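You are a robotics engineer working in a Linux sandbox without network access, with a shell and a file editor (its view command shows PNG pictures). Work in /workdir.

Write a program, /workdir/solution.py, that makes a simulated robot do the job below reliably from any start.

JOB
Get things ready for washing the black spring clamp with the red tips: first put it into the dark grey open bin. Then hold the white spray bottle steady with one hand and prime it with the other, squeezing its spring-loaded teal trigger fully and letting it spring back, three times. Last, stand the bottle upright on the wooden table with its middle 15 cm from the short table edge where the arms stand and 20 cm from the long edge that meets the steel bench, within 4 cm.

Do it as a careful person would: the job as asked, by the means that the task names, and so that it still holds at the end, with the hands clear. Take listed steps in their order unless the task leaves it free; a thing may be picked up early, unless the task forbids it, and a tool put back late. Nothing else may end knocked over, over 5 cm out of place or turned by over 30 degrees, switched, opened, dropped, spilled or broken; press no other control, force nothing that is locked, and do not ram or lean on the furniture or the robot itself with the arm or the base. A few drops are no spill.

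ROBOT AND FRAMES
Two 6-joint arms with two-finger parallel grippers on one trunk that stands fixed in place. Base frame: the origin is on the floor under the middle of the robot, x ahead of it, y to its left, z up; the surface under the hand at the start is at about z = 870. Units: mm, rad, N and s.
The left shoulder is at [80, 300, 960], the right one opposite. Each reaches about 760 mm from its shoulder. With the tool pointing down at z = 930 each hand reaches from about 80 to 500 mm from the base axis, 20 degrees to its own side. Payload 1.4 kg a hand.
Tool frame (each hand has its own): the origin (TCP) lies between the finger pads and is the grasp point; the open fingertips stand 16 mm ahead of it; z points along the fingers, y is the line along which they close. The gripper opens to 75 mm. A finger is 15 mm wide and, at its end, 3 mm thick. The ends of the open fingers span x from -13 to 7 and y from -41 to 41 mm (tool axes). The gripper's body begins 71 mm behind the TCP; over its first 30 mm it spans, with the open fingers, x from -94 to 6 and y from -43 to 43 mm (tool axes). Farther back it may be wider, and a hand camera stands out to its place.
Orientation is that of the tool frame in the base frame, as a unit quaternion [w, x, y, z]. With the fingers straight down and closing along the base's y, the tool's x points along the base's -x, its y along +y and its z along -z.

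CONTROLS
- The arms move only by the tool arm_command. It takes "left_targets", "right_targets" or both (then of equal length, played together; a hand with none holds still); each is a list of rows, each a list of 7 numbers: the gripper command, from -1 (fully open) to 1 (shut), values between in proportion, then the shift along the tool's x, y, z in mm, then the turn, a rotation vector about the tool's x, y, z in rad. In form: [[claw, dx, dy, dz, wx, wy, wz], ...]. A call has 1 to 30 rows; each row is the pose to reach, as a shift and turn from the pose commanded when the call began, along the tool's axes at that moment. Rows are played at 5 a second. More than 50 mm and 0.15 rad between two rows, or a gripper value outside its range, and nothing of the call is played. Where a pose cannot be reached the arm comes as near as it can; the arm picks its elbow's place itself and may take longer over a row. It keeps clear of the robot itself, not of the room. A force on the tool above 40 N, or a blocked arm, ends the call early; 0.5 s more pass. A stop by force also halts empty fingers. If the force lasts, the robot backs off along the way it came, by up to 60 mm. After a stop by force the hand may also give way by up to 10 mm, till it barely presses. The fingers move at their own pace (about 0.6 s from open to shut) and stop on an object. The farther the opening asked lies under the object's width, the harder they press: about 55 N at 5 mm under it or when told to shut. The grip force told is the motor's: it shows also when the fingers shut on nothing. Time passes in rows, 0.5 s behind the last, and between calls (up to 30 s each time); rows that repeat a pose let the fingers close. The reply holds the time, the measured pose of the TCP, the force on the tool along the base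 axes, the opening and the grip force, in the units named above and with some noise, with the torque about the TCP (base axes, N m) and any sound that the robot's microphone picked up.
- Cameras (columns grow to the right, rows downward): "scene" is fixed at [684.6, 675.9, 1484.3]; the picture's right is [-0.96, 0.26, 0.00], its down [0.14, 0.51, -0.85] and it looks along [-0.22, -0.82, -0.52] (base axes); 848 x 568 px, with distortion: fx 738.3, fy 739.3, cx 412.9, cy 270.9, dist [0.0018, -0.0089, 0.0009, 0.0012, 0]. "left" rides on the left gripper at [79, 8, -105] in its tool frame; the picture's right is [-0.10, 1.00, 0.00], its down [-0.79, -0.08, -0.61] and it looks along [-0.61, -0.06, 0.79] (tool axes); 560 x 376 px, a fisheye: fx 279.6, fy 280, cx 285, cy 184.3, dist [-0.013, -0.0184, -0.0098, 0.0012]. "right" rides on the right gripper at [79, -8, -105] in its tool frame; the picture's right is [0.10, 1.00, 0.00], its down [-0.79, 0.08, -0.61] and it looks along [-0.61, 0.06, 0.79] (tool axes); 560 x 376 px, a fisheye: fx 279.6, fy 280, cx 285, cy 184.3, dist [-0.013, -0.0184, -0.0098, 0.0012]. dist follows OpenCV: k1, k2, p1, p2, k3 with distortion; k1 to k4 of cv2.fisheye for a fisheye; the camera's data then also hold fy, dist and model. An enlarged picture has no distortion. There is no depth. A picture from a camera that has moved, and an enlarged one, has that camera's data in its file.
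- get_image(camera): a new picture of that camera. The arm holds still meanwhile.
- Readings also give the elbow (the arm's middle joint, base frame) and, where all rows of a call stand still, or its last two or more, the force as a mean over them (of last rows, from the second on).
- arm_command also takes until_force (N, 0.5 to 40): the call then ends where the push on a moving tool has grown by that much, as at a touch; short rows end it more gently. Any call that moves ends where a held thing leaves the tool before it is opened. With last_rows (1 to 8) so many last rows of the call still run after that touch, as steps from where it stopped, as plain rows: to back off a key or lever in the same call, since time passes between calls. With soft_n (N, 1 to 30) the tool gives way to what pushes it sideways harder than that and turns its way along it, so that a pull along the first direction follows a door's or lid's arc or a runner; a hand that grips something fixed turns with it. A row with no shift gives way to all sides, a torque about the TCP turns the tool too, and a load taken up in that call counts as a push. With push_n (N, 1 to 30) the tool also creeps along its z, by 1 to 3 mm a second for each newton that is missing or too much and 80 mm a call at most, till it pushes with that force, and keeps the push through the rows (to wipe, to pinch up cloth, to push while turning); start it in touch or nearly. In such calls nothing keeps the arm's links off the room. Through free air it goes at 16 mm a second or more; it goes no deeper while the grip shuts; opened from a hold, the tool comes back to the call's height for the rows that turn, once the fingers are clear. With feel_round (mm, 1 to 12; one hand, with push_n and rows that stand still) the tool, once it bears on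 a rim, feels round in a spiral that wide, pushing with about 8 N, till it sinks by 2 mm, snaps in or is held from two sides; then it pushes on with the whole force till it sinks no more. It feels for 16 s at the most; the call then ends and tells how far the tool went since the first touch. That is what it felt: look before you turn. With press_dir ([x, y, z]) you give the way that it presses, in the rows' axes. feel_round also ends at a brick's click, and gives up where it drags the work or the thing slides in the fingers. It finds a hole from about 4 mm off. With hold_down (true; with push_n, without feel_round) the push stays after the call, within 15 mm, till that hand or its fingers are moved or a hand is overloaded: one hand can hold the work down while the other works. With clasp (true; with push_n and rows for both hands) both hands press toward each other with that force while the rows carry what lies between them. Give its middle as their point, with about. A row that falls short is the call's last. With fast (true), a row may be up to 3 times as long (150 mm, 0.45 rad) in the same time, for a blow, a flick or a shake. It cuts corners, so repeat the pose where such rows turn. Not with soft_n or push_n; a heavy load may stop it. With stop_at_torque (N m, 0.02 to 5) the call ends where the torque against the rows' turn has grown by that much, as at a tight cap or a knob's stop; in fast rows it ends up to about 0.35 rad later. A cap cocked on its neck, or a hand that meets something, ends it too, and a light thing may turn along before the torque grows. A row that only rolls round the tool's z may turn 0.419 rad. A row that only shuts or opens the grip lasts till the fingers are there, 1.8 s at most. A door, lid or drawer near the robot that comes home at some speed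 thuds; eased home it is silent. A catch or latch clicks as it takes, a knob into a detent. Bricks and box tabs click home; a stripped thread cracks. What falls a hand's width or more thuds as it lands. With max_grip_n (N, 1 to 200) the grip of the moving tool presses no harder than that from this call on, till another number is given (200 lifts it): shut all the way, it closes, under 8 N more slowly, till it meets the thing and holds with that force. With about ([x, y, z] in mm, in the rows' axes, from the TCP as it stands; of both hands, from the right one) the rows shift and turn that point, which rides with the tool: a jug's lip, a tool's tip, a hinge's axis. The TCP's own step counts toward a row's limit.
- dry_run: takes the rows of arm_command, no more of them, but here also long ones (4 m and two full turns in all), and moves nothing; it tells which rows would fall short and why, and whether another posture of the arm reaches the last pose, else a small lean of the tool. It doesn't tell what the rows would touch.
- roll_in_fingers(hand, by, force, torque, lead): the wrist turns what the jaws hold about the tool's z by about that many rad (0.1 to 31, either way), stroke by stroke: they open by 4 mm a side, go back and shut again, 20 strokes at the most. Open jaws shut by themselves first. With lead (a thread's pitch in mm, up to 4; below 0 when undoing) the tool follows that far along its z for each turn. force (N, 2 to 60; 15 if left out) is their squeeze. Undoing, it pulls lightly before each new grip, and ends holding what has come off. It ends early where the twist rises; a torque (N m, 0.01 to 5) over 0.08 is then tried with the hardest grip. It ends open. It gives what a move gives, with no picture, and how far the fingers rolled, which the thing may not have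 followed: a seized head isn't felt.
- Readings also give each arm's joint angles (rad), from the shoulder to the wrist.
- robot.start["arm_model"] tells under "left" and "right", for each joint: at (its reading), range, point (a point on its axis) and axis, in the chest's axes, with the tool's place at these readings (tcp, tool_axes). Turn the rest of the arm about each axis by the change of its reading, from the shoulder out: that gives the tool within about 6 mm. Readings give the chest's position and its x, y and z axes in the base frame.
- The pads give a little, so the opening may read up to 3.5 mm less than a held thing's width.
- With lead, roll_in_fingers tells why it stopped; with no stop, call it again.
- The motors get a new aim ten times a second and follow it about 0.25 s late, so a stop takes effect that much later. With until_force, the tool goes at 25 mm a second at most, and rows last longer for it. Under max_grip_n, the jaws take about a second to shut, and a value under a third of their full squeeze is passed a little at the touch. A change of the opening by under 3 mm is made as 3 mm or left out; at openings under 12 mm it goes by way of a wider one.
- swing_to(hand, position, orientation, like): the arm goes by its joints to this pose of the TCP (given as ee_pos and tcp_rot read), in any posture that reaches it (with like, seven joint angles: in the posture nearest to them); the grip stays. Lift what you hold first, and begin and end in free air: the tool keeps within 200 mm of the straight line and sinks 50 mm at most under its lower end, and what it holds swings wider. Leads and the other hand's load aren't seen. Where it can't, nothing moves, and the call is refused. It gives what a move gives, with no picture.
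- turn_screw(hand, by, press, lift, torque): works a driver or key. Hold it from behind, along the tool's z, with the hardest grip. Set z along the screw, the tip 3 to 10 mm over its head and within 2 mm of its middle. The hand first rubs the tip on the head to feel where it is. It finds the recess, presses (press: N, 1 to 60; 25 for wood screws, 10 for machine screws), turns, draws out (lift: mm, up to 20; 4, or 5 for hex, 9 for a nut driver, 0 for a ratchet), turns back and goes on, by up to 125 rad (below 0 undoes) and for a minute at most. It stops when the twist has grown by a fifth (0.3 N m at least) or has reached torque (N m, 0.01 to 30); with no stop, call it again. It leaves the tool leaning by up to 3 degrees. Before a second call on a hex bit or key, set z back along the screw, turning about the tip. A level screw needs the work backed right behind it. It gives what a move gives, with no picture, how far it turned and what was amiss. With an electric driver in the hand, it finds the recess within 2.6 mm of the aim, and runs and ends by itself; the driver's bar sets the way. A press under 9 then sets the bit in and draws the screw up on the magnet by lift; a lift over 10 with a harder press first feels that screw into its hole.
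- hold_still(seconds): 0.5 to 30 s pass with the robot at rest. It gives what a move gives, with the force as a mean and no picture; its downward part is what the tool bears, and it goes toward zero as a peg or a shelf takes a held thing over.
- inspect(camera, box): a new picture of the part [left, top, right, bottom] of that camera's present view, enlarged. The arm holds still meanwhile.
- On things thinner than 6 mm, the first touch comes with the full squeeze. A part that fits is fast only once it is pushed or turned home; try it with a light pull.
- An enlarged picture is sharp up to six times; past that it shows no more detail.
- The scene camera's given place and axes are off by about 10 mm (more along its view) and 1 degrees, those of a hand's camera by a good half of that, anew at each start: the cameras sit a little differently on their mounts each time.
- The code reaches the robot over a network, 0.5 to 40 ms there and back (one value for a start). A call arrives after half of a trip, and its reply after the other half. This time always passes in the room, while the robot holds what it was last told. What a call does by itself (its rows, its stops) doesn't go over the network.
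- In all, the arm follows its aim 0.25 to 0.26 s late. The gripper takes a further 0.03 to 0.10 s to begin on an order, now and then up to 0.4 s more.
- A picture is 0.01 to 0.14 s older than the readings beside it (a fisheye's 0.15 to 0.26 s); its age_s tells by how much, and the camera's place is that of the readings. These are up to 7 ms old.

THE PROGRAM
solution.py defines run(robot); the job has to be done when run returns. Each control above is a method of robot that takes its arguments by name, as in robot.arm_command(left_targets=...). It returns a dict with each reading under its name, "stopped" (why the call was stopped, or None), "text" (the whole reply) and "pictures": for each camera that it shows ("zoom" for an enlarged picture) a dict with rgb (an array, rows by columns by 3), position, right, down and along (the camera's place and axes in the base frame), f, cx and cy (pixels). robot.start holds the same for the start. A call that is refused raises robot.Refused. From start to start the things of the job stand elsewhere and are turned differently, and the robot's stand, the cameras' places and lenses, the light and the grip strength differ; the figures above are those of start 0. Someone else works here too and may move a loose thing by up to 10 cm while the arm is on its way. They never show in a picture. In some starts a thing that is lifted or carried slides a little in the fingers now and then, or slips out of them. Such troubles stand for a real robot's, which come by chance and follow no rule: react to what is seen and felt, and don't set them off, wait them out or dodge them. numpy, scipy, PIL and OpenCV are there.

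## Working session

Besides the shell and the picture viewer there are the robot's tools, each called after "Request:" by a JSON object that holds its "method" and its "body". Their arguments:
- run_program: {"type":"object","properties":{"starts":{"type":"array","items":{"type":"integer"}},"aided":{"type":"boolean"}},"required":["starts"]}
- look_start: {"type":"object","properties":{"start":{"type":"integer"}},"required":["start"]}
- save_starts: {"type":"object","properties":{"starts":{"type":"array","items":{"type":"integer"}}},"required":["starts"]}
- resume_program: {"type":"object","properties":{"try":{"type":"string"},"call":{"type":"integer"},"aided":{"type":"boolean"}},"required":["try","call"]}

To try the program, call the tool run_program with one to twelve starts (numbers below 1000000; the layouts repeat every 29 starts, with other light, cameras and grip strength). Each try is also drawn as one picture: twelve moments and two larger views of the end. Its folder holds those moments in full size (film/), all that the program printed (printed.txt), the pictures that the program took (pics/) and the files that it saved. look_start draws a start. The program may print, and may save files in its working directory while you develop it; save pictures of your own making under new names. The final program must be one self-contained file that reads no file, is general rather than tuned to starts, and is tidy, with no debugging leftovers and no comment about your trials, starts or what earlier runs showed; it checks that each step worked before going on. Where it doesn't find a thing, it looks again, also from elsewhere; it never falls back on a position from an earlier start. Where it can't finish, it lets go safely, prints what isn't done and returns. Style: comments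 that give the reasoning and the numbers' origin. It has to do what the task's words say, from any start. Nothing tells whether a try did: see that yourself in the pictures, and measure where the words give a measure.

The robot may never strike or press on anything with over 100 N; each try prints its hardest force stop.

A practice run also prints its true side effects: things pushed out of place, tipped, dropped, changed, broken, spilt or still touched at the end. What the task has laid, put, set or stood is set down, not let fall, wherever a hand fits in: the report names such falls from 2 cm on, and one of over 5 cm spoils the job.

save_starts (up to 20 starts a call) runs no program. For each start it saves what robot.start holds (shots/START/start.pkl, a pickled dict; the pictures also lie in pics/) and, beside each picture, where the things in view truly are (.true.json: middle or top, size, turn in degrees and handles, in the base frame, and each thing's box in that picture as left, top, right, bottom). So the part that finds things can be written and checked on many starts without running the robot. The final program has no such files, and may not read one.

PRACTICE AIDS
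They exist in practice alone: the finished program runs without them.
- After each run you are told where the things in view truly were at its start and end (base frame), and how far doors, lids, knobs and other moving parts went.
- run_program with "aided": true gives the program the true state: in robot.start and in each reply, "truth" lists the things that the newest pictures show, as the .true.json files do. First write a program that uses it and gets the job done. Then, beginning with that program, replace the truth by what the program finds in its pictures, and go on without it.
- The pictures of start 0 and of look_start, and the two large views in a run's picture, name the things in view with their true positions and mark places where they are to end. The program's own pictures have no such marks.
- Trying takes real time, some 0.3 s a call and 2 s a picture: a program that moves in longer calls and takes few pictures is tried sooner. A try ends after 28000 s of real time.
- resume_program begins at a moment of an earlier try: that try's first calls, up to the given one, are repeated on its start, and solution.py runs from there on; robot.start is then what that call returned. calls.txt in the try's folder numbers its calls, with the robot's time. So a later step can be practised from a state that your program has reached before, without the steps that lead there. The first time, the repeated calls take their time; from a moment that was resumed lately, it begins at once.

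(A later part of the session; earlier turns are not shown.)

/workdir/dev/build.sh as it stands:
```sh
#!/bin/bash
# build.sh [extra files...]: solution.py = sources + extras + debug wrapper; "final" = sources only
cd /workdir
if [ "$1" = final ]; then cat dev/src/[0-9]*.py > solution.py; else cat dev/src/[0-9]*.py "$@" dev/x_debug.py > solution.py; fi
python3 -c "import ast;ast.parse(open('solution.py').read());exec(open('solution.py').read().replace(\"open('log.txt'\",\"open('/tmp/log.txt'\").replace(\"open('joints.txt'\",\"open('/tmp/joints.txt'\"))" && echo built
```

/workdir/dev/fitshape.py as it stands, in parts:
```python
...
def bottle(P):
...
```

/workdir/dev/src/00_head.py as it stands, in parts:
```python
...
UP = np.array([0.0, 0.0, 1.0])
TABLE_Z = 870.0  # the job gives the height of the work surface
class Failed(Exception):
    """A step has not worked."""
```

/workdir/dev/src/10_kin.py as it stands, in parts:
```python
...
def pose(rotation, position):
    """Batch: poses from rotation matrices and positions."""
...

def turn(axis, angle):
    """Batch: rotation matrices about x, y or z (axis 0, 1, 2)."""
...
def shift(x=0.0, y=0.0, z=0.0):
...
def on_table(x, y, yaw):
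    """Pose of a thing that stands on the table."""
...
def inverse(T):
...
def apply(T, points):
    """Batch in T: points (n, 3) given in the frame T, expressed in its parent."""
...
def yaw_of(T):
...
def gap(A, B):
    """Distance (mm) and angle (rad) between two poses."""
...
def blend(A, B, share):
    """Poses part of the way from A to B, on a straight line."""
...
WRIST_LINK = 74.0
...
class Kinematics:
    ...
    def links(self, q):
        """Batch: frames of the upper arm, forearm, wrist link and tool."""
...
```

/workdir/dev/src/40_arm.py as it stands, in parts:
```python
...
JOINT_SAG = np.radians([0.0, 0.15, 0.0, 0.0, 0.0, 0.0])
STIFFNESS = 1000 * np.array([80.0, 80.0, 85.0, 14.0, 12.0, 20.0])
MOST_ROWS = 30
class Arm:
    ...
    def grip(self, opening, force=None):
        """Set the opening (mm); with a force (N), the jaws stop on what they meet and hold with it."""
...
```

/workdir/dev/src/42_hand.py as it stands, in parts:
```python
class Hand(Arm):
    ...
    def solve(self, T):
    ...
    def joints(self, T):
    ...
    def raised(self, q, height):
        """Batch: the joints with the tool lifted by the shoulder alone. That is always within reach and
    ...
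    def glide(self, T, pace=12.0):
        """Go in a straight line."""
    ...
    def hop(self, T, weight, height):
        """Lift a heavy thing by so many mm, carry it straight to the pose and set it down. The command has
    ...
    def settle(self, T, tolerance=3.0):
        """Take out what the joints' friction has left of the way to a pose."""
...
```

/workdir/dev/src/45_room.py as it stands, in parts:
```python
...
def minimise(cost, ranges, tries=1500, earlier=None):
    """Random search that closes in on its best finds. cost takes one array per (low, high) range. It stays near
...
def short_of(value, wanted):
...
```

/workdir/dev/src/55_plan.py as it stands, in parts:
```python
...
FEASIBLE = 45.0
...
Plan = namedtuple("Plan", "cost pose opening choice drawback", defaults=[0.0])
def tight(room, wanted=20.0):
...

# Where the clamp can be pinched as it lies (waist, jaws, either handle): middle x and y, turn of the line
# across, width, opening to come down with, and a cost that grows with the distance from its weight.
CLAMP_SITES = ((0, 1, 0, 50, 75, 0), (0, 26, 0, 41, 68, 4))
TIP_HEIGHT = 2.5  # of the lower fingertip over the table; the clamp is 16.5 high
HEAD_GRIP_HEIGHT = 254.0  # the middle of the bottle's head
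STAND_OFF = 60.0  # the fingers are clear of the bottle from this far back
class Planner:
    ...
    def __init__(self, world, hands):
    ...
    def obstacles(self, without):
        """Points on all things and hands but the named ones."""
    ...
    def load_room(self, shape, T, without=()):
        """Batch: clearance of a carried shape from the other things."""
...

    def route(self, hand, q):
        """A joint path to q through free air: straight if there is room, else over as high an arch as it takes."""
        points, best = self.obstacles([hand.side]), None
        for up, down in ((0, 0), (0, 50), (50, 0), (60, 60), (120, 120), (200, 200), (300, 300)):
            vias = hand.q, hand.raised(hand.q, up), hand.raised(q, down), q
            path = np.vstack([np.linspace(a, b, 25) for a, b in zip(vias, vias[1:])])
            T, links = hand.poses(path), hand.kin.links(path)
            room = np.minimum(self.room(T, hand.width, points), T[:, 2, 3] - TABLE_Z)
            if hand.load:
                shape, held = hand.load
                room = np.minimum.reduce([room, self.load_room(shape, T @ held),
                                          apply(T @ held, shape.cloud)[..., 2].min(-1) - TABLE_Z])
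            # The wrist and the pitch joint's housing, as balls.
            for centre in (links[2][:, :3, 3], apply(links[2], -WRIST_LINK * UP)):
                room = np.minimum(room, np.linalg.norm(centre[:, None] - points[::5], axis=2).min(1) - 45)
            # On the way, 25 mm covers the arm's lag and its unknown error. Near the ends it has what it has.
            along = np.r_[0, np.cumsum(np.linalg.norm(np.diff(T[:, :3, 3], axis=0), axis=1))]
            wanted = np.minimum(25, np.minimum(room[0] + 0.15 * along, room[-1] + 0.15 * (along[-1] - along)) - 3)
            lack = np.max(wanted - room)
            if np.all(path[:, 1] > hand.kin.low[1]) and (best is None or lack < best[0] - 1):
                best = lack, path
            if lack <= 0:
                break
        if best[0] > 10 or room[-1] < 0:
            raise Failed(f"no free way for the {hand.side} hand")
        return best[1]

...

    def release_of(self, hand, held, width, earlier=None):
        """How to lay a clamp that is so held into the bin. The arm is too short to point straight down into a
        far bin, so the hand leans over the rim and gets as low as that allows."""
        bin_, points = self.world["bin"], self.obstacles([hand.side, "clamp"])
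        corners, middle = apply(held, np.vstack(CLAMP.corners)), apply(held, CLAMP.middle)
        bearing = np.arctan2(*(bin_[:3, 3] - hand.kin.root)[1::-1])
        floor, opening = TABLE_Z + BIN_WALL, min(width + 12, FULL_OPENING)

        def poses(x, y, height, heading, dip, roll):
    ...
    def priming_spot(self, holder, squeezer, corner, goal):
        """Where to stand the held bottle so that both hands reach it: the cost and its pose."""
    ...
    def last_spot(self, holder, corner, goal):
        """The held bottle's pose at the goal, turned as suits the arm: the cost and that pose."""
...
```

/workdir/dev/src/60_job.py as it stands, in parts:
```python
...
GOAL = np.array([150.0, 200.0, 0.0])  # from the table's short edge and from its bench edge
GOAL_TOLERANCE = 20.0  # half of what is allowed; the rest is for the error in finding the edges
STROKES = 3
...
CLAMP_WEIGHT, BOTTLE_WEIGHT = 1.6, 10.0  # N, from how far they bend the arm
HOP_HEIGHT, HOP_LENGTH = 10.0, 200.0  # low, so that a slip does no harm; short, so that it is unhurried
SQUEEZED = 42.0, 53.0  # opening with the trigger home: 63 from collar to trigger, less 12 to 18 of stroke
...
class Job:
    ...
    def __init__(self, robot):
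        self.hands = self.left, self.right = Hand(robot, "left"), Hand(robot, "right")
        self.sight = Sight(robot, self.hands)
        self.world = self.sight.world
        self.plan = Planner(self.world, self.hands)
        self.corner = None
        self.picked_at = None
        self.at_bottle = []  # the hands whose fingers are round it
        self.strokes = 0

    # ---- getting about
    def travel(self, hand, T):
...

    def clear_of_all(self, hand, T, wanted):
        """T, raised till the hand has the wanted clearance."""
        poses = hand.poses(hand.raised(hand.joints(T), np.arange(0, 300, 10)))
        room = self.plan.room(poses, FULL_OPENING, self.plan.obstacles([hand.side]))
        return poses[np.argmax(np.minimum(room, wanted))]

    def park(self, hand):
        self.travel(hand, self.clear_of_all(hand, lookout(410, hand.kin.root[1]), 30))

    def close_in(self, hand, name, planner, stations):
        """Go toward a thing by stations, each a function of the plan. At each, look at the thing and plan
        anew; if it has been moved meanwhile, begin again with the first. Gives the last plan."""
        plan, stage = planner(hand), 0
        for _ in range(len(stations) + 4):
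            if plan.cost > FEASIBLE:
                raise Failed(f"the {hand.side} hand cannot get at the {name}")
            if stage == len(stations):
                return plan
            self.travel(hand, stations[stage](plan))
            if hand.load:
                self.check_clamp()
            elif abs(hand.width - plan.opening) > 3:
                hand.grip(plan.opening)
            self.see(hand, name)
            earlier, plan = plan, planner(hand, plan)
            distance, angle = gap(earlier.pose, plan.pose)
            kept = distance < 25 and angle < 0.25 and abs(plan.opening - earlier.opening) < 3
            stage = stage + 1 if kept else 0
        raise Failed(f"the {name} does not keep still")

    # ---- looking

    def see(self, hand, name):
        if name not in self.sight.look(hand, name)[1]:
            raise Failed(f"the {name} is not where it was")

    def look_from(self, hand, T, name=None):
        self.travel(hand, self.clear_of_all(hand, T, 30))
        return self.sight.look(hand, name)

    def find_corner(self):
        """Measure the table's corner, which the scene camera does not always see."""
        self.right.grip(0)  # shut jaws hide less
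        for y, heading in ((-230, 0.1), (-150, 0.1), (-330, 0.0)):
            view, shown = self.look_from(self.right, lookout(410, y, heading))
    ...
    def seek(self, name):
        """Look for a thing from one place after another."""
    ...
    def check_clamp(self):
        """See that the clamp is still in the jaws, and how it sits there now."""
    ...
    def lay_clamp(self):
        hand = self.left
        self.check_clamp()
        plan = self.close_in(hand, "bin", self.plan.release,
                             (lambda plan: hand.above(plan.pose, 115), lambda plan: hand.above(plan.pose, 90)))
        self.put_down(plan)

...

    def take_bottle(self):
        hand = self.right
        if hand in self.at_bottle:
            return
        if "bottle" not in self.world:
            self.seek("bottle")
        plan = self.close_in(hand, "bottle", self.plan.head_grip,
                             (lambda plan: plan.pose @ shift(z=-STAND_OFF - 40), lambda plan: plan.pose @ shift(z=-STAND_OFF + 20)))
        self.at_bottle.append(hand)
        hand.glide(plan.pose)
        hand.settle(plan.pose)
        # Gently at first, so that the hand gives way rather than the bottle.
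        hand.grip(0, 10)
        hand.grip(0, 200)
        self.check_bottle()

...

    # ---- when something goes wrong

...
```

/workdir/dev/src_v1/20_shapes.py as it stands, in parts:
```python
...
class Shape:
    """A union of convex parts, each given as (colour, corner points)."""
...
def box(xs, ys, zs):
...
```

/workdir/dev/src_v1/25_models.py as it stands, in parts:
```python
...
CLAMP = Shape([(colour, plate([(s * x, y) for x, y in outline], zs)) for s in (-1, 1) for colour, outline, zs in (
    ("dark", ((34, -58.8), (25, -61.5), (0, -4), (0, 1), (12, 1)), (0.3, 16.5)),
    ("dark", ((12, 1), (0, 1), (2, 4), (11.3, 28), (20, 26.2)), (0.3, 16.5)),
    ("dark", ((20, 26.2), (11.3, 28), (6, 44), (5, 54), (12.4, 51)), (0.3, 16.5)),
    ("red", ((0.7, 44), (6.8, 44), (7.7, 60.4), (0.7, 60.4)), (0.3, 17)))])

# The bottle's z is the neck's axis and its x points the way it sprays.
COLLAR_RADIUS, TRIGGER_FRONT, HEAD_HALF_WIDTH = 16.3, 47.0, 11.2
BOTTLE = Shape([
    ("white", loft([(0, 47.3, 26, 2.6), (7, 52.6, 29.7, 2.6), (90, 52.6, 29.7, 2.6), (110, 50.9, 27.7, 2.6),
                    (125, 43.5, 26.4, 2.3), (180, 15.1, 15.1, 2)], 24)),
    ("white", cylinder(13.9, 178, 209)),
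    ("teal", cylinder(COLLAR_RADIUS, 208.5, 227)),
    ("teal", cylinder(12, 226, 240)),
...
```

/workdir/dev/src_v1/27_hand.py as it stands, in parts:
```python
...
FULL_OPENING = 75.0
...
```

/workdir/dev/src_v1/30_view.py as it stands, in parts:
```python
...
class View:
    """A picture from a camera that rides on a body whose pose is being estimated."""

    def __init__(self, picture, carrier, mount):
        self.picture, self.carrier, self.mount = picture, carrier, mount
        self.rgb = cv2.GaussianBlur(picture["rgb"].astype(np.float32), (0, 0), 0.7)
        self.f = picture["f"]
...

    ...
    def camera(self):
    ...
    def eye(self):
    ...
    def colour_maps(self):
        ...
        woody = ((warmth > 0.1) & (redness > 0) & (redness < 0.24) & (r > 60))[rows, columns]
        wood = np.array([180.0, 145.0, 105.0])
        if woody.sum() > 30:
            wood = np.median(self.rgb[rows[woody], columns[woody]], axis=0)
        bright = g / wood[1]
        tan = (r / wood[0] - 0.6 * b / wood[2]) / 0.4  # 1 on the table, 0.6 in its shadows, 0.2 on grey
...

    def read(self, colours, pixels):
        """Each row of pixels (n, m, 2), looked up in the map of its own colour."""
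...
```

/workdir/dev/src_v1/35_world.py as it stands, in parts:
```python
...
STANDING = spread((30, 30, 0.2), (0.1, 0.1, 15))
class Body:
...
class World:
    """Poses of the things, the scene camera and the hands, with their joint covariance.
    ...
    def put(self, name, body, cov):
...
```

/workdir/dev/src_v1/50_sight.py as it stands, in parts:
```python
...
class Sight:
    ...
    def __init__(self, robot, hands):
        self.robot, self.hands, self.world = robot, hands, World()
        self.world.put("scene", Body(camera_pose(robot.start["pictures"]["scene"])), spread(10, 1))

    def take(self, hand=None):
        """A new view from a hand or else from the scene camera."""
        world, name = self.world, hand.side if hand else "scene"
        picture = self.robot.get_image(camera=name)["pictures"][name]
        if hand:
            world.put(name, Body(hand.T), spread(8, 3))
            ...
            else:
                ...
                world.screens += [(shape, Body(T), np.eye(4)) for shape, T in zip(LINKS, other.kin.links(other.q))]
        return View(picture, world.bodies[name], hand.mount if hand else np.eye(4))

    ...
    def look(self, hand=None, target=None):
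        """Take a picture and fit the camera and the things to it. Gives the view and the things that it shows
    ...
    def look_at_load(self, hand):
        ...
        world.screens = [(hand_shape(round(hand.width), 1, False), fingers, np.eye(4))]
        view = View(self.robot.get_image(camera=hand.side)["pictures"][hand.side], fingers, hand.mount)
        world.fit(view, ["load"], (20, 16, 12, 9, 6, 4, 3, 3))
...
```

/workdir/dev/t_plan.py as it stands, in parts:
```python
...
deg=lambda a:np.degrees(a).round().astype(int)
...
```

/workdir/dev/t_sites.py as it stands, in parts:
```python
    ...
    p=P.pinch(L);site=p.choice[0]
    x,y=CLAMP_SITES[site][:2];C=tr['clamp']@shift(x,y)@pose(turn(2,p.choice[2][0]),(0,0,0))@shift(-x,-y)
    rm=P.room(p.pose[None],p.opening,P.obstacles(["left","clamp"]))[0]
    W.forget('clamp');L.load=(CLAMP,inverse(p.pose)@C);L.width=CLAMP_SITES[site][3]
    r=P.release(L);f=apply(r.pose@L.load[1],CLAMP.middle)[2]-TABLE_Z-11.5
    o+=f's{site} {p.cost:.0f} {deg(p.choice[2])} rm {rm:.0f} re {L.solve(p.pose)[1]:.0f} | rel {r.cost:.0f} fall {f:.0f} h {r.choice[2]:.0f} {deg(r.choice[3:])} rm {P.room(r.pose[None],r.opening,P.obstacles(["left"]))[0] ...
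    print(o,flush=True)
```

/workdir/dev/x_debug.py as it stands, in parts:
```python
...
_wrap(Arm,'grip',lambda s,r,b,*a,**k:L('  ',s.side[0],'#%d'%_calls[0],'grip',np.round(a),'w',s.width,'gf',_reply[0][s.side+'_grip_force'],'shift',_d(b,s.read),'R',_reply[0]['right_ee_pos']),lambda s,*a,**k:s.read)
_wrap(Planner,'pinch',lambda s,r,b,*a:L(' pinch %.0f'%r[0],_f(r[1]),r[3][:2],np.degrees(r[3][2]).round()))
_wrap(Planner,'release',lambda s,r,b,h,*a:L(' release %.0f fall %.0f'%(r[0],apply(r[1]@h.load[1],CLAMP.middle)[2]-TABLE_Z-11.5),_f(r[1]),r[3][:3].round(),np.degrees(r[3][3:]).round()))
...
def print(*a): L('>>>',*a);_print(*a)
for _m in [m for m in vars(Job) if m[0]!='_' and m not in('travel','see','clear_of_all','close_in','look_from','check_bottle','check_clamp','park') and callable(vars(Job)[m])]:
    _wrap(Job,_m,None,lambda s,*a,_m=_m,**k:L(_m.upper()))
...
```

```bash
cd /workdir && python3 - <<'E'
def sub(p,*pairs):
    s=open(p).read()
    for a,b in pairs:
        assert a in s,(p,a)
        s=s.replace(a,b)
    open(p,'w').write(s)
sub('dev/src/30_view.py',
('''    def __init__(self, picture, carrier, mount):
        self.picture, self.carrier, self.mount = picture, carrier, mount
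''','''    def __init__(self, picture, carrier, mount, wood=None):
        """wood: the table's colour in this camera's earlier pictures, for when too little of it shows."""
        self.picture, self.carrier, self.mount, self.wood = picture, carrier, mount, wood
'''),
('''        wood = np.array([180.0, 145.0, 105.0])
        if woody.sum() > 30:
            wood = np.median(self.rgb[rows[woody], columns[woody]], axis=0)
''','''        if woody.sum() > (30 if self.wood is None else 600):
            self.wood = np.median(self.rgb[rows[woody], columns[woody]], axis=0)
        wood = (160.0, 130.0, 100.0) if self.wood is None else self.wood
'''))
sub('dev/src/50_sight.py',
('''        self.robot, self.hands, self.world = robot, hands, World()
''','''        self.robot, self.hands, self.world, self.wood = robot, hands, World(), {}
'''),
('''    def take(self, hand=None):
        """A new view from a hand or else from the scene camera."""
        world, name = self.world, hand.side if hand else "scene"
        picture = self.robot.get_image(camera=name)["pictures"][name]
''','''    def snap(self, camera, carrier, mount):
        view = View(self.robot.get_image(camera=camera)["pictures"][camera], carrier, mount, self.wood.get(camera))
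        self.wood[camera] = view.wood
        return view

    def take(self, hand=None):
        """A new view from a hand or else from the scene camera."""
        world, name = self.world, hand.side if hand else "scene"
'''),
('return View(picture, world.bodies[name], hand.mount if hand else np.eye(4))','return self.snap(name, world.bodies[name], hand.mount if hand else np.eye(4))'),
('view = View(self.robot.get_image(camera=hand.side)["pictures"][hand.side], fingers, hand.mount)','view = self.snap(hand.side, fingers, hand.mount)'))
sub('dev/src/25_models.py',
('''
# The bottle's z''','''# The fingers find no way in between its handles, so they treat it as one solid wedge whose long
# sides taper by this angle.
CLAMP_WEDGE, CLAMP_TAPER = Shape([("dark", np.vstack(CLAMP.corners))]), 0.16

# The bottle's z'''))
sub('dev/src/40_arm.py',('85.0, 14.0, 12.0','85.0, 12.5, 12.0'))
s=open('dev/src/55_plan.py').read()
a=s.index('# Where the clamp can be pinched');b=s.index('TIP_HEIGHT =')
s=s[:a]+'''# Where the clamp can be pinched as it lies: place along it, its width there, and a cost that grows with
# the distance from its weight, which is at the waist.
CLAMP_SITES = (-12, 54, 3), (1, 49, 0), (14, 45, 1), (26, 41, 3)
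'''+s[b:]
a=s.index('    def route(');b=s.index('    def release_of(')
s=s[:a]+'''    def clearance(self, hand, q, points):
        """Batch: the least clearance of a hand, its load and its wrist with the arm at joints q."""
        T, wrist = hand.poses(q), hand.kin.links(q)[2]
        rooms = [self.room(T, hand.width, points), T[:, 2, 3] - TABLE_Z]
        if hand.load:
            shape, held = hand.load
            rooms += [self.load_room(shape, T @ held), apply(T @ held, np.vstack(shape.corners))[..., 2].min(-1) - TABLE_Z]
        # The wrist and the pitch joint's housing, as balls.
        for centre in (wrist[:, :3, 3], apply(wrist, -WRIST_LINK * UP)):
            rooms.append(np.linalg.norm(centre[:, None] - points[::5], axis=2).min(1) - 45)
        return np.min(rooms, axis=0)

    def clear_of_all(self, hand, T, wanted):
        """T, raised till the hand has the wanted clearance."""
        q = hand.raised(hand.joints(T), np.arange(0, 300, 10))
        return hand.poses(q[np.argmax(np.minimum(self.clearance(hand, q, self.obstacles([hand.side])), wanted))])

    def route(self, hand, q):
        """A joint path to q through free air: straight if there is room, else over as high an arch as it takes."""
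        points, best = self.obstacles([hand.side]), (np.inf, None)
        for up, down in ((0, 0), (0, 50), (50, 0), (60, 60), (120, 120), (200, 200), (300, 300)):
            vias = hand.q, hand.raised(hand.q, up), hand.raised(q, down), q
            path = np.vstack([np.linspace(a, b, 25) for a, b in zip(vias, vias[1:])])
            room = self.clearance(hand, path, points)
            # On the way, 25 mm covers the arm's lag and its unknown error. Near the ends it has what it has.
            along = np.r_[0, np.cumsum(np.linalg.norm(np.diff(hand.poses(path)[:, :3, 3], axis=0), axis=1))]
            wanted = np.minimum(25, np.minimum(room[0] + 0.15 * along, room[-1] + 0.15 * (along[-1] - along)) - 3)
            lack = np.max(wanted - room)
            if np.all(path[:, 1] > hand.kin.low[1]) and lack < best[0] - 1:
                best = lack, path
            if best[0] <= 0:
                break
        if best[0] > 10 or room[-1] < 0:
            raise Failed(f"there is no free way for the {hand.side} hand")
        return best[1]

    def pinch_at(self, hand, site, way, earlier=None):
        """How to take the clamp by one of its sites, with the hand toward one end of it or the other."""
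        clamp, points = self.world["clamp"], self.obstacles([hand.side, "clamp"])
        own = apply(clamp, CLAMP_WEDGE.cloud)
        along, width, price = CLAMP_SITES[site]
        opening = min(width + 28, FULL_OPENING)
        tips = box((4, -3), (-opening / 2 - 3, opening / 2 + 3), [14.5])

        def poses(skew, tilt, dip, aside):
            R = turn(2, yaw_of(clamp) + skew + way * np.pi / 2) @ turn(0, tilt) @ turn(1, np.pi / 2 + dip)
            # That point of the pads meets the clamp.
            place = apply(clamp, along * np.eye(3)[1]) + np.multiply.outer(aside, clamp[:3, 0]) - R @ [-2, 0, 7]
            place[..., 2] = TABLE_Z + TIP_HEIGHT - (R[..., 2, :] @ tips.T).min(-1)
            return pose(R, place)

        def cost(skew, tilt, dip, aside):
            T = poses(skew, tilt, dip, aside)
            q, reach = hand.solve(T)
            # Skewed jaws turn the clamp as they close. Tilted ones leave one fingertip higher on its side.
            turned = short_of(CLAMP_TAPER, abs(skew))
            total = (price + tight(reach, 15) + 3 * abs(skew) + 15 * turned + 40 * turned ** 2 + 0.3 * abs(aside)
                     + 2 * short_of(3, (opening - 13) * abs(tilt)))
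            ok = total < 2 * FEASIBLE
            total[~ok] += 100
            if ok.any():
                above = hand.poses(hand.raised(q[ok], 25))
                total[ok] += tight(np.minimum(self.room(T[ok], opening, points), self.room(above, opening, points)))
                total[ok] += 2 * short_of(self.hand_room(T[ok], opening, own), 7)
            return total

        choice, least = minimise(cost, ((-0.7, 0.7), (-0.4, 0.4), (0.5, 1.7), (-6, 6)), 1000, earlier)
        return Plan(least, poses(*choice), opening, (site, way, choice))

    def pinch(self, hand, earlier=None):
        """How to take the clamp so that it can also be laid low into the bin. An earlier plan is kept if it is
        still about as good."""
        if earlier:
            again = self.pinch_at(hand, *earlier.choice)
            if again.cost < min(earlier.cost + 8, FEASIBLE):
                return again

        def with_release(plan):
            site, _, (skew, *_) = plan.choice
            along, width, _ = CLAMP_SITES[site]
            turned = turn(2, skew - np.clip(skew, -CLAMP_TAPER, CLAMP_TAPER))
            release = self.release_of(hand, inverse(plan.pose) @ self.world["clamp"] @ pose(turned, (0, along, 0)) @ shift(y=-along), width)
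            return plan.cost + short_of(25, plan.cost) + release.cost + release.drawback

        plans = sorted((self.pinch_at(hand, site, way) for site in range(len(CLAMP_SITES)) for way in (-1, 1)),
                       key=lambda plan: plan.cost)
        return min((plan for plan in plans[:4] if plan.cost < FEASIBLE), key=with_release, default=plans[0])

'''+s[b:]
open('dev/src/55_plan.py','w').write(s)

s=open('dev/src/60_job.py').read()
a=s.index('    def clear_of_all(');b=s.index('    def park(')
s=s[:a]+s[b:]
s=s.replace('self.clear_of_all(','self.plan.clear_of_all(')
a=s.index('    def close_in(');b=s.index('    # ---- looking')
s=s[:a]+'''    def close_in(self, hand, name, planner, stations):
        """Go toward a thing by stations, each a function of the planned pose. At each, look at the thing and
        plan anew; if it has been moved meanwhile, begin again with the first. Gives the last plan."""
        plan, stage, seen = planner(hand), 0, False
        for _ in range(len(stations) + 5):
            if plan.cost > FEASIBLE:
                raise Failed(f"the {hand.side} hand cannot get at the {name}")
            if stage == len(stations):
                if not seen:
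                    raise Failed(f"the {hand.side} hand does not see the {name}")
                return plan
            self.travel(hand, stations[stage](plan.pose))
            if hand.load:
                self.check_clamp()
            elif abs(hand.width - plan.opening) > 3:
                hand.grip(plan.opening)
            if name in self.sight.look(hand, name)[1]:
                seen = True
            else:
                self.see(None, name)
            earlier, plan = plan, planner(hand, plan)
            distance, angle = gap(earlier.pose, plan.pose)
            kept = distance < 25 and angle < 0.25 and abs(plan.opening - earlier.opening) < 3
            stage, seen = (stage + 1, seen) if kept else (0, False)
        raise Failed(f"the {name} does not keep still")

    def set_back(self, hand, back, wanted):
        """A station so far back from a pose, on the level, and then as low as leaves the wanted clearance."""
        def station(T):
            ahead = T[:2, 2] / np.linalg.norm(T[:2, 2])
            return self.plan.clear_of_all(hand, shift(*-back * ahead, 30) @ T, wanted)

        return station

'''+s[b:]
s=s.replace('''                             (lambda plan: self.plan.clear_of_all(hand, shift(z=50) @ plan.pose @ shift(z=-60), 28),
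                              lambda plan: hand.above(plan.pose, 35)))''','''                             (lambda T: self.plan.clear_of_all(hand, shift(z=50) @ T @ shift(z=-60), 28), lambda T: hand.above(T, 35)))''')
s=s.replace('''        plan = self.close_in(hand, "bin", self.plan.release,
                             (lambda plan: hand.above(plan.pose, 115), lambda plan: hand.above(plan.pose, 90)))
''','''        plan = self.close_in(hand, "bin", self.plan.release, (self.set_back(hand, 110, 30), self.set_back(hand, 40, 20)))
''')
a=s.index('    def take_bottle(');b=s.index('    # ---- when something')
s=s[:a]+'''    def reach_for_bottle(self, hand, planner, stand_offs):
        """Bring a hand's open jaws round the bottle, along their own axis."""
        plan = self.close_in(hand, "bottle", planner, [lambda T, back=back: T @ shift(z=-back) for back in stand_offs])
        self.at_bottle.append(hand)
        hand.glide(plan.pose, 10)
        return plan.pose

    def leave_bottle(self, hand):
        if hand in self.at_bottle:
            hand.grip(FULL_OPENING)
            hand.glide(hand.T @ shift(z=-STAND_OFF - 30))
            self.at_bottle.remove(hand)

    def take_bottle(self):
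        hand = self.right
        if hand in self.at_bottle:
            return
        if "bottle" not in self.world:
            self.seek("bottle")
        hand.settle(self.reach_for_bottle(hand, self.plan.head_grip, (STAND_OFF + 30, 40)))
        # Gently at first, so that the hand gives way rather than the bottle.
        hand.grip(0, 10)
        hand.grip(0, 200)
        self.check_bottle()

    def check_bottle(self):
        if abs(self.right.width - 2 * HEAD_HALF_WIDTH) > 6:
            raise Failed("the bottle's head is not in the jaws")

    def carry_bottle(self, cost, spot):
        """Stand the bottle on a spot and let go of it, so that it settles flat on its base."""
        hand, start = self.right, self.world["bottle"]
        if cost > FEASIBLE:
            raise Failed("there is no room for the bottle")
        hops = int(gap(start, spot)[0] / HOP_LENGTH) + 1
        for stop in blend(start, spot, np.arange(1, hops + 1) / hops):
            self.take_bottle()
            held = inverse(hand.T) @ self.world["bottle"]
            try:
                hand.hop(shift(*-self.drift) @ stop @ inverse(held), BOTTLE_WEIGHT, HOP_HEIGHT)
            finally:
                there = hand.T @ held
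                self.world.put("bottle", Body(on_table(*there[:2, 3], yaw_of(there)), BOTTLE), STANDING)
            self.check_bottle()
            self.leave_bottle(hand)
            self.see(hand, "bottle")
            # It hangs a little aslant from the bent wrist and so lands off its spot, much alike each time.
            self.drift = np.clip(self.drift + 0.8 * (self.world["bottle"] - stop)[:2, 3], -15, 15)

    def prime_bottle(self):
        """The bottle stands out of the left hand's reach, so the right one first brings it nearer."""
        self.park(self.left)
        self.take_bottle()
        self.carry_bottle(*self.plan.priming_spot(self.right, self.left, self.corner, apply(self.corner, GOAL)))
        self.take_bottle()
        hand = self.left
        T = self.reach_for_bottle(hand, self.plan.squeeze, (STAND_OFF, 30))
        while self.strokes < STROKES:
            hand.settle(T)
            self.check_bottle()
            # 45 N is well over what a pump takes. This one clicks near the end of its stroke.
            full = "click" in hand.grip(0, 45)["text"] or SQUEEZED[0] < hand.width < SQUEEZED[1]
            self.strokes += full
            hand.grip(FULL_OPENING)
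            if not full:
                raise Failed("the trigger has not gone home")
        self.leave_bottle(hand)

    def stand_bottle(self):
        self.park(self.left)
        goal = apply(self.corner, GOAL)
        if np.linalg.norm(self.world["bottle"][:3, 3] - goal) > GOAL_TOLERANCE:
            self.take_bottle()
            self.carry_bottle(*self.plan.last_spot(self.right, self.corner, goal))
        self.leave_bottle(self.right)
        self.park(self.right)
        self.seek("bottle")
        if np.linalg.norm(self.world["bottle"][:3, 3] - goal) > GOAL_TOLERANCE:
            raise Failed("the bottle stands off its place")

'''+s[b:]
s=s.replace('''        self.strokes = 0
''','''        self.drift = np.zeros(2)
        self.strokes = 0
''',1)
open('dev/src/60_job.py','w').write(s)
sub('dev/x_debug.py',("'check_clamp','park')","'check_clamp','park','set_back','reach_for_bottle','leave_bottle','take_bottle')"),("np.degrees(r[3][2]).round()))","np.degrees(r[3][2][:3]).round()))"))
sub('dev/t_sites.py',("x,y=CLAMP_SITES[site][:2];","x,y=0,CLAMP_SITES[site][0];"),("turn(2,p.choice[2][0])","turn(2,p.choice[2][0]-np.clip(p.choice[2][0],-.16,.16))"),("CLAMP_SITES[site][3]","CLAMP_SITES[site][1]"),("deg(p.choice[2])}","deg(p.choice[2][:3])} w{p.choice[1]}"))
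E
export OMP_NUM_THREADS=1; (python3 dev/t_sites.py 0 1 2 3 4 5 6 7 8 9 10 11 13 14 > /tmp/a.txt &  python3 dev/t_sites.py 15 16 17 18 19 20 21 22 23 24 25 26 27 28 > /tmp/b.txt; wait); cat /tmp/a.txt /tmp/b.txt; dev/build.sh
```

```text
 0 s3 9 [12  3 39] w-1 rm 8 re 14 | rel 1 fall 22 h 2 [-32  57  11] rm 12 re 44 9s
 1 s2 5 [-15  -3  47] w-1 rm 20 re 16 | rel 3 fall 44 h 16 [-22  52  55] rm 8 re 12 9s
 2 s2 8 [-11   1  39] w-1 rm 8 re 15 | rel 2 fall 37 h 26 [ 10  41 -14] rm 12 re 10 7s
 3 s1 5 [-17  -3  45] w-1 rm 19 re 16 | rel 1 fall 10 h 2 [54 52 -5] rm 12 re 24 10s
 4 s2 9 [-14   3  38] w-1 rm 7 re 15 | rel 2 fall 21 h 2 [ -2  49 -15] rm 10 re 13 8s
 5 s3 49 [37 14 38] w1 rm 10 re 8 | rel 1 fall 14 h 2 [ 6 40 -9] rm 12 re 13 4s
 6 s3 9 [-8 -3 39] w-1 rm 7 re 15 | rel 4 fall 66 h 32 [-11  38 -56] rm 8 re 9 5s
 7 s2 11 [-11   2  38] w-1 rm 7 re 10 | rel 4 fall 46 h 41 [ 8 34 -8] rm 7 re 8 5s
 8 s1 7 [-15   3  40] w-1 rm 12 re 15 | rel 2 fall 14 h 2 [-51  52   2] rm 12 re 28 9s
 9 s3 9 [-10  -3  40] w-1 rm 8 re 19 | rel 1 fall 30 h 7 [ 46  50 -29] rm 12 re 16 8s
10 s3 19 [22  3 38] w-1 rm 7 re 7 | rel 1 fall 22 h 2 [-40  58  11] rm 12 re 34 10s
11 s3 18 [-7 -2 38] w-1 rm 6 re 7 | rel 2 fall 40 h 2 [ 12  51 -52] rm 8 re 10 4s
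13 s2 4 [-16  -3  48] w-1 rm 20 re 16 | rel 3 fall 33 h 5 [-27  53  55] rm 7 re 10 9s
14 s0 644 [40 23 29] w-1 rm -10 re -31 | rel 1 fall 16 h 2 [46 36 11] rm 12 re 33 2s
15 s1 5 [-16  -2  44] w-1 rm 19 re 22 | rel 3 fall 40 h 28 [-21  32  -3] rm 8 re 11 8s
16 s1 5 [-17  -2  43] w-1 rm 18 re 17 | rel 1 fall 26 h 22 [ 14  43 -11] rm 12 re 11 9s
17 s1 4 [-18  -3  44] w-1 rm 20 re 18 | rel 1 fall 12 h 2 [ 2 53 -7] rm 12 re 74 10s
18 s0 10 [-18   2  43] w-1 rm 15 re 16 | rel 2 fall 15 h 8 [-11  43 -10] rm 12 re 11 8s
19 s2 12 [-12   3  38] w-1 rm 7 re 7 | rel 3 fall 39 h 28 [ -5  40 -14] rm 7 re 10 6s
20 s3 10 [-8 -3 39] w-1 rm 7 re 14 | rel 2 fall 35 h 4 [ -3  50 -44] rm 10 re 12 7s
21 s3 9 [-9 -3 39] w-1 rm 8 re 19 | rel 3 fall 54 h 23 [-14  45  55] rm 7 re 9 6s
22 s1 5 [-17  -3  44] w-1 rm 20 re 21 | rel 7 fall 47 h 38 [ 5 37  6] rm 7 re 8 8s
23 s2 9 [-9 -3 38] w-1 rm 8 re 13 | rel 2 fall 28 h 8 [-11  52  17] rm 14 re 10 7s
24 s3 44 [35 13 39] w1 rm 13 re 8 | rel 2 fall 11 h 2 [39 48 -3] rm 12 re 99 6s
25 s0 10 [-18   3  43] w-1 rm 15 re 17 | rel 4 fall 52 h 27 [-10  18   1] rm 8 re 25 7s
26 s3 7 [10  3 40] w1 rm 12 re 15 | rel 7 fall 37 h 17 [-6 22  5] rm 8 re 38 6s
27 s1 5 [-17  -2  44] w-1 rm 20 re 21 | rel 1 fall 12 h 2 [-59  53  -3] rm 12 re 20 9s
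28 s2 7 [-13  -2  40] w-1 rm 12 re 15 | rel 1 fall 18 h 2 [22 55 -9] rm 12 re 29 10s
built
```

```bash
cd /workdir; wc -l dev/src/*; cat dev/build.sh dev/lg.sh
```

```text
   16 dev/src/00_head.py
  151 dev/src/10_kin.py
  103 dev/src/20_shapes.py
   30 dev/src/25_models.py
   42 dev/src/27_hand.py
  109 dev/src/30_view.py
  244 dev/src/35_world.py
   40 dev/src/36_table.py
   27 dev/src/37_mount.py
  109 dev/src/40_arm.py
   75 dev/src/42_hand.py
   72 dev/src/45_room.py
   87 dev/src/50_sight.py
  269 dev/src/55_plan.py
  305 dev/src/60_job.py
   37 dev/src/exp_motion.py
 1716 total
#!/bin/bash
# build.sh [extra files...]: solution.py = sources + extras + debug wrapper; "final" = sources only
cd /workdir
if [ "$1" = final ]; then cat dev/src/[0-9]*.py > solution.py; else cat dev/src/[0-9]*.py "$@" dev/x_debug.py > solution.py; fi
python3 -c "import ast;ast.parse(open('solution.py').read());exec(open('solution.py').read().replace(\"open('log.txt'\",\"open('/tmp/log.txt'\").replace(\"open('joints.txt'\",\"open('/tmp/joints.txt'\"))" && echo built
#!/bin/bash
# compact log: truth lines only when they change
awk '/truth/{k=$2 $3; if(last[k]==$0) next; last[k]=$0} /^LEAVE_BOTTLE/{next} {print}' runs/$1/log.txt | sed 's/ R \[[^]]*\]//; s/  */ /g' | cut -c1-${2:-170}
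```

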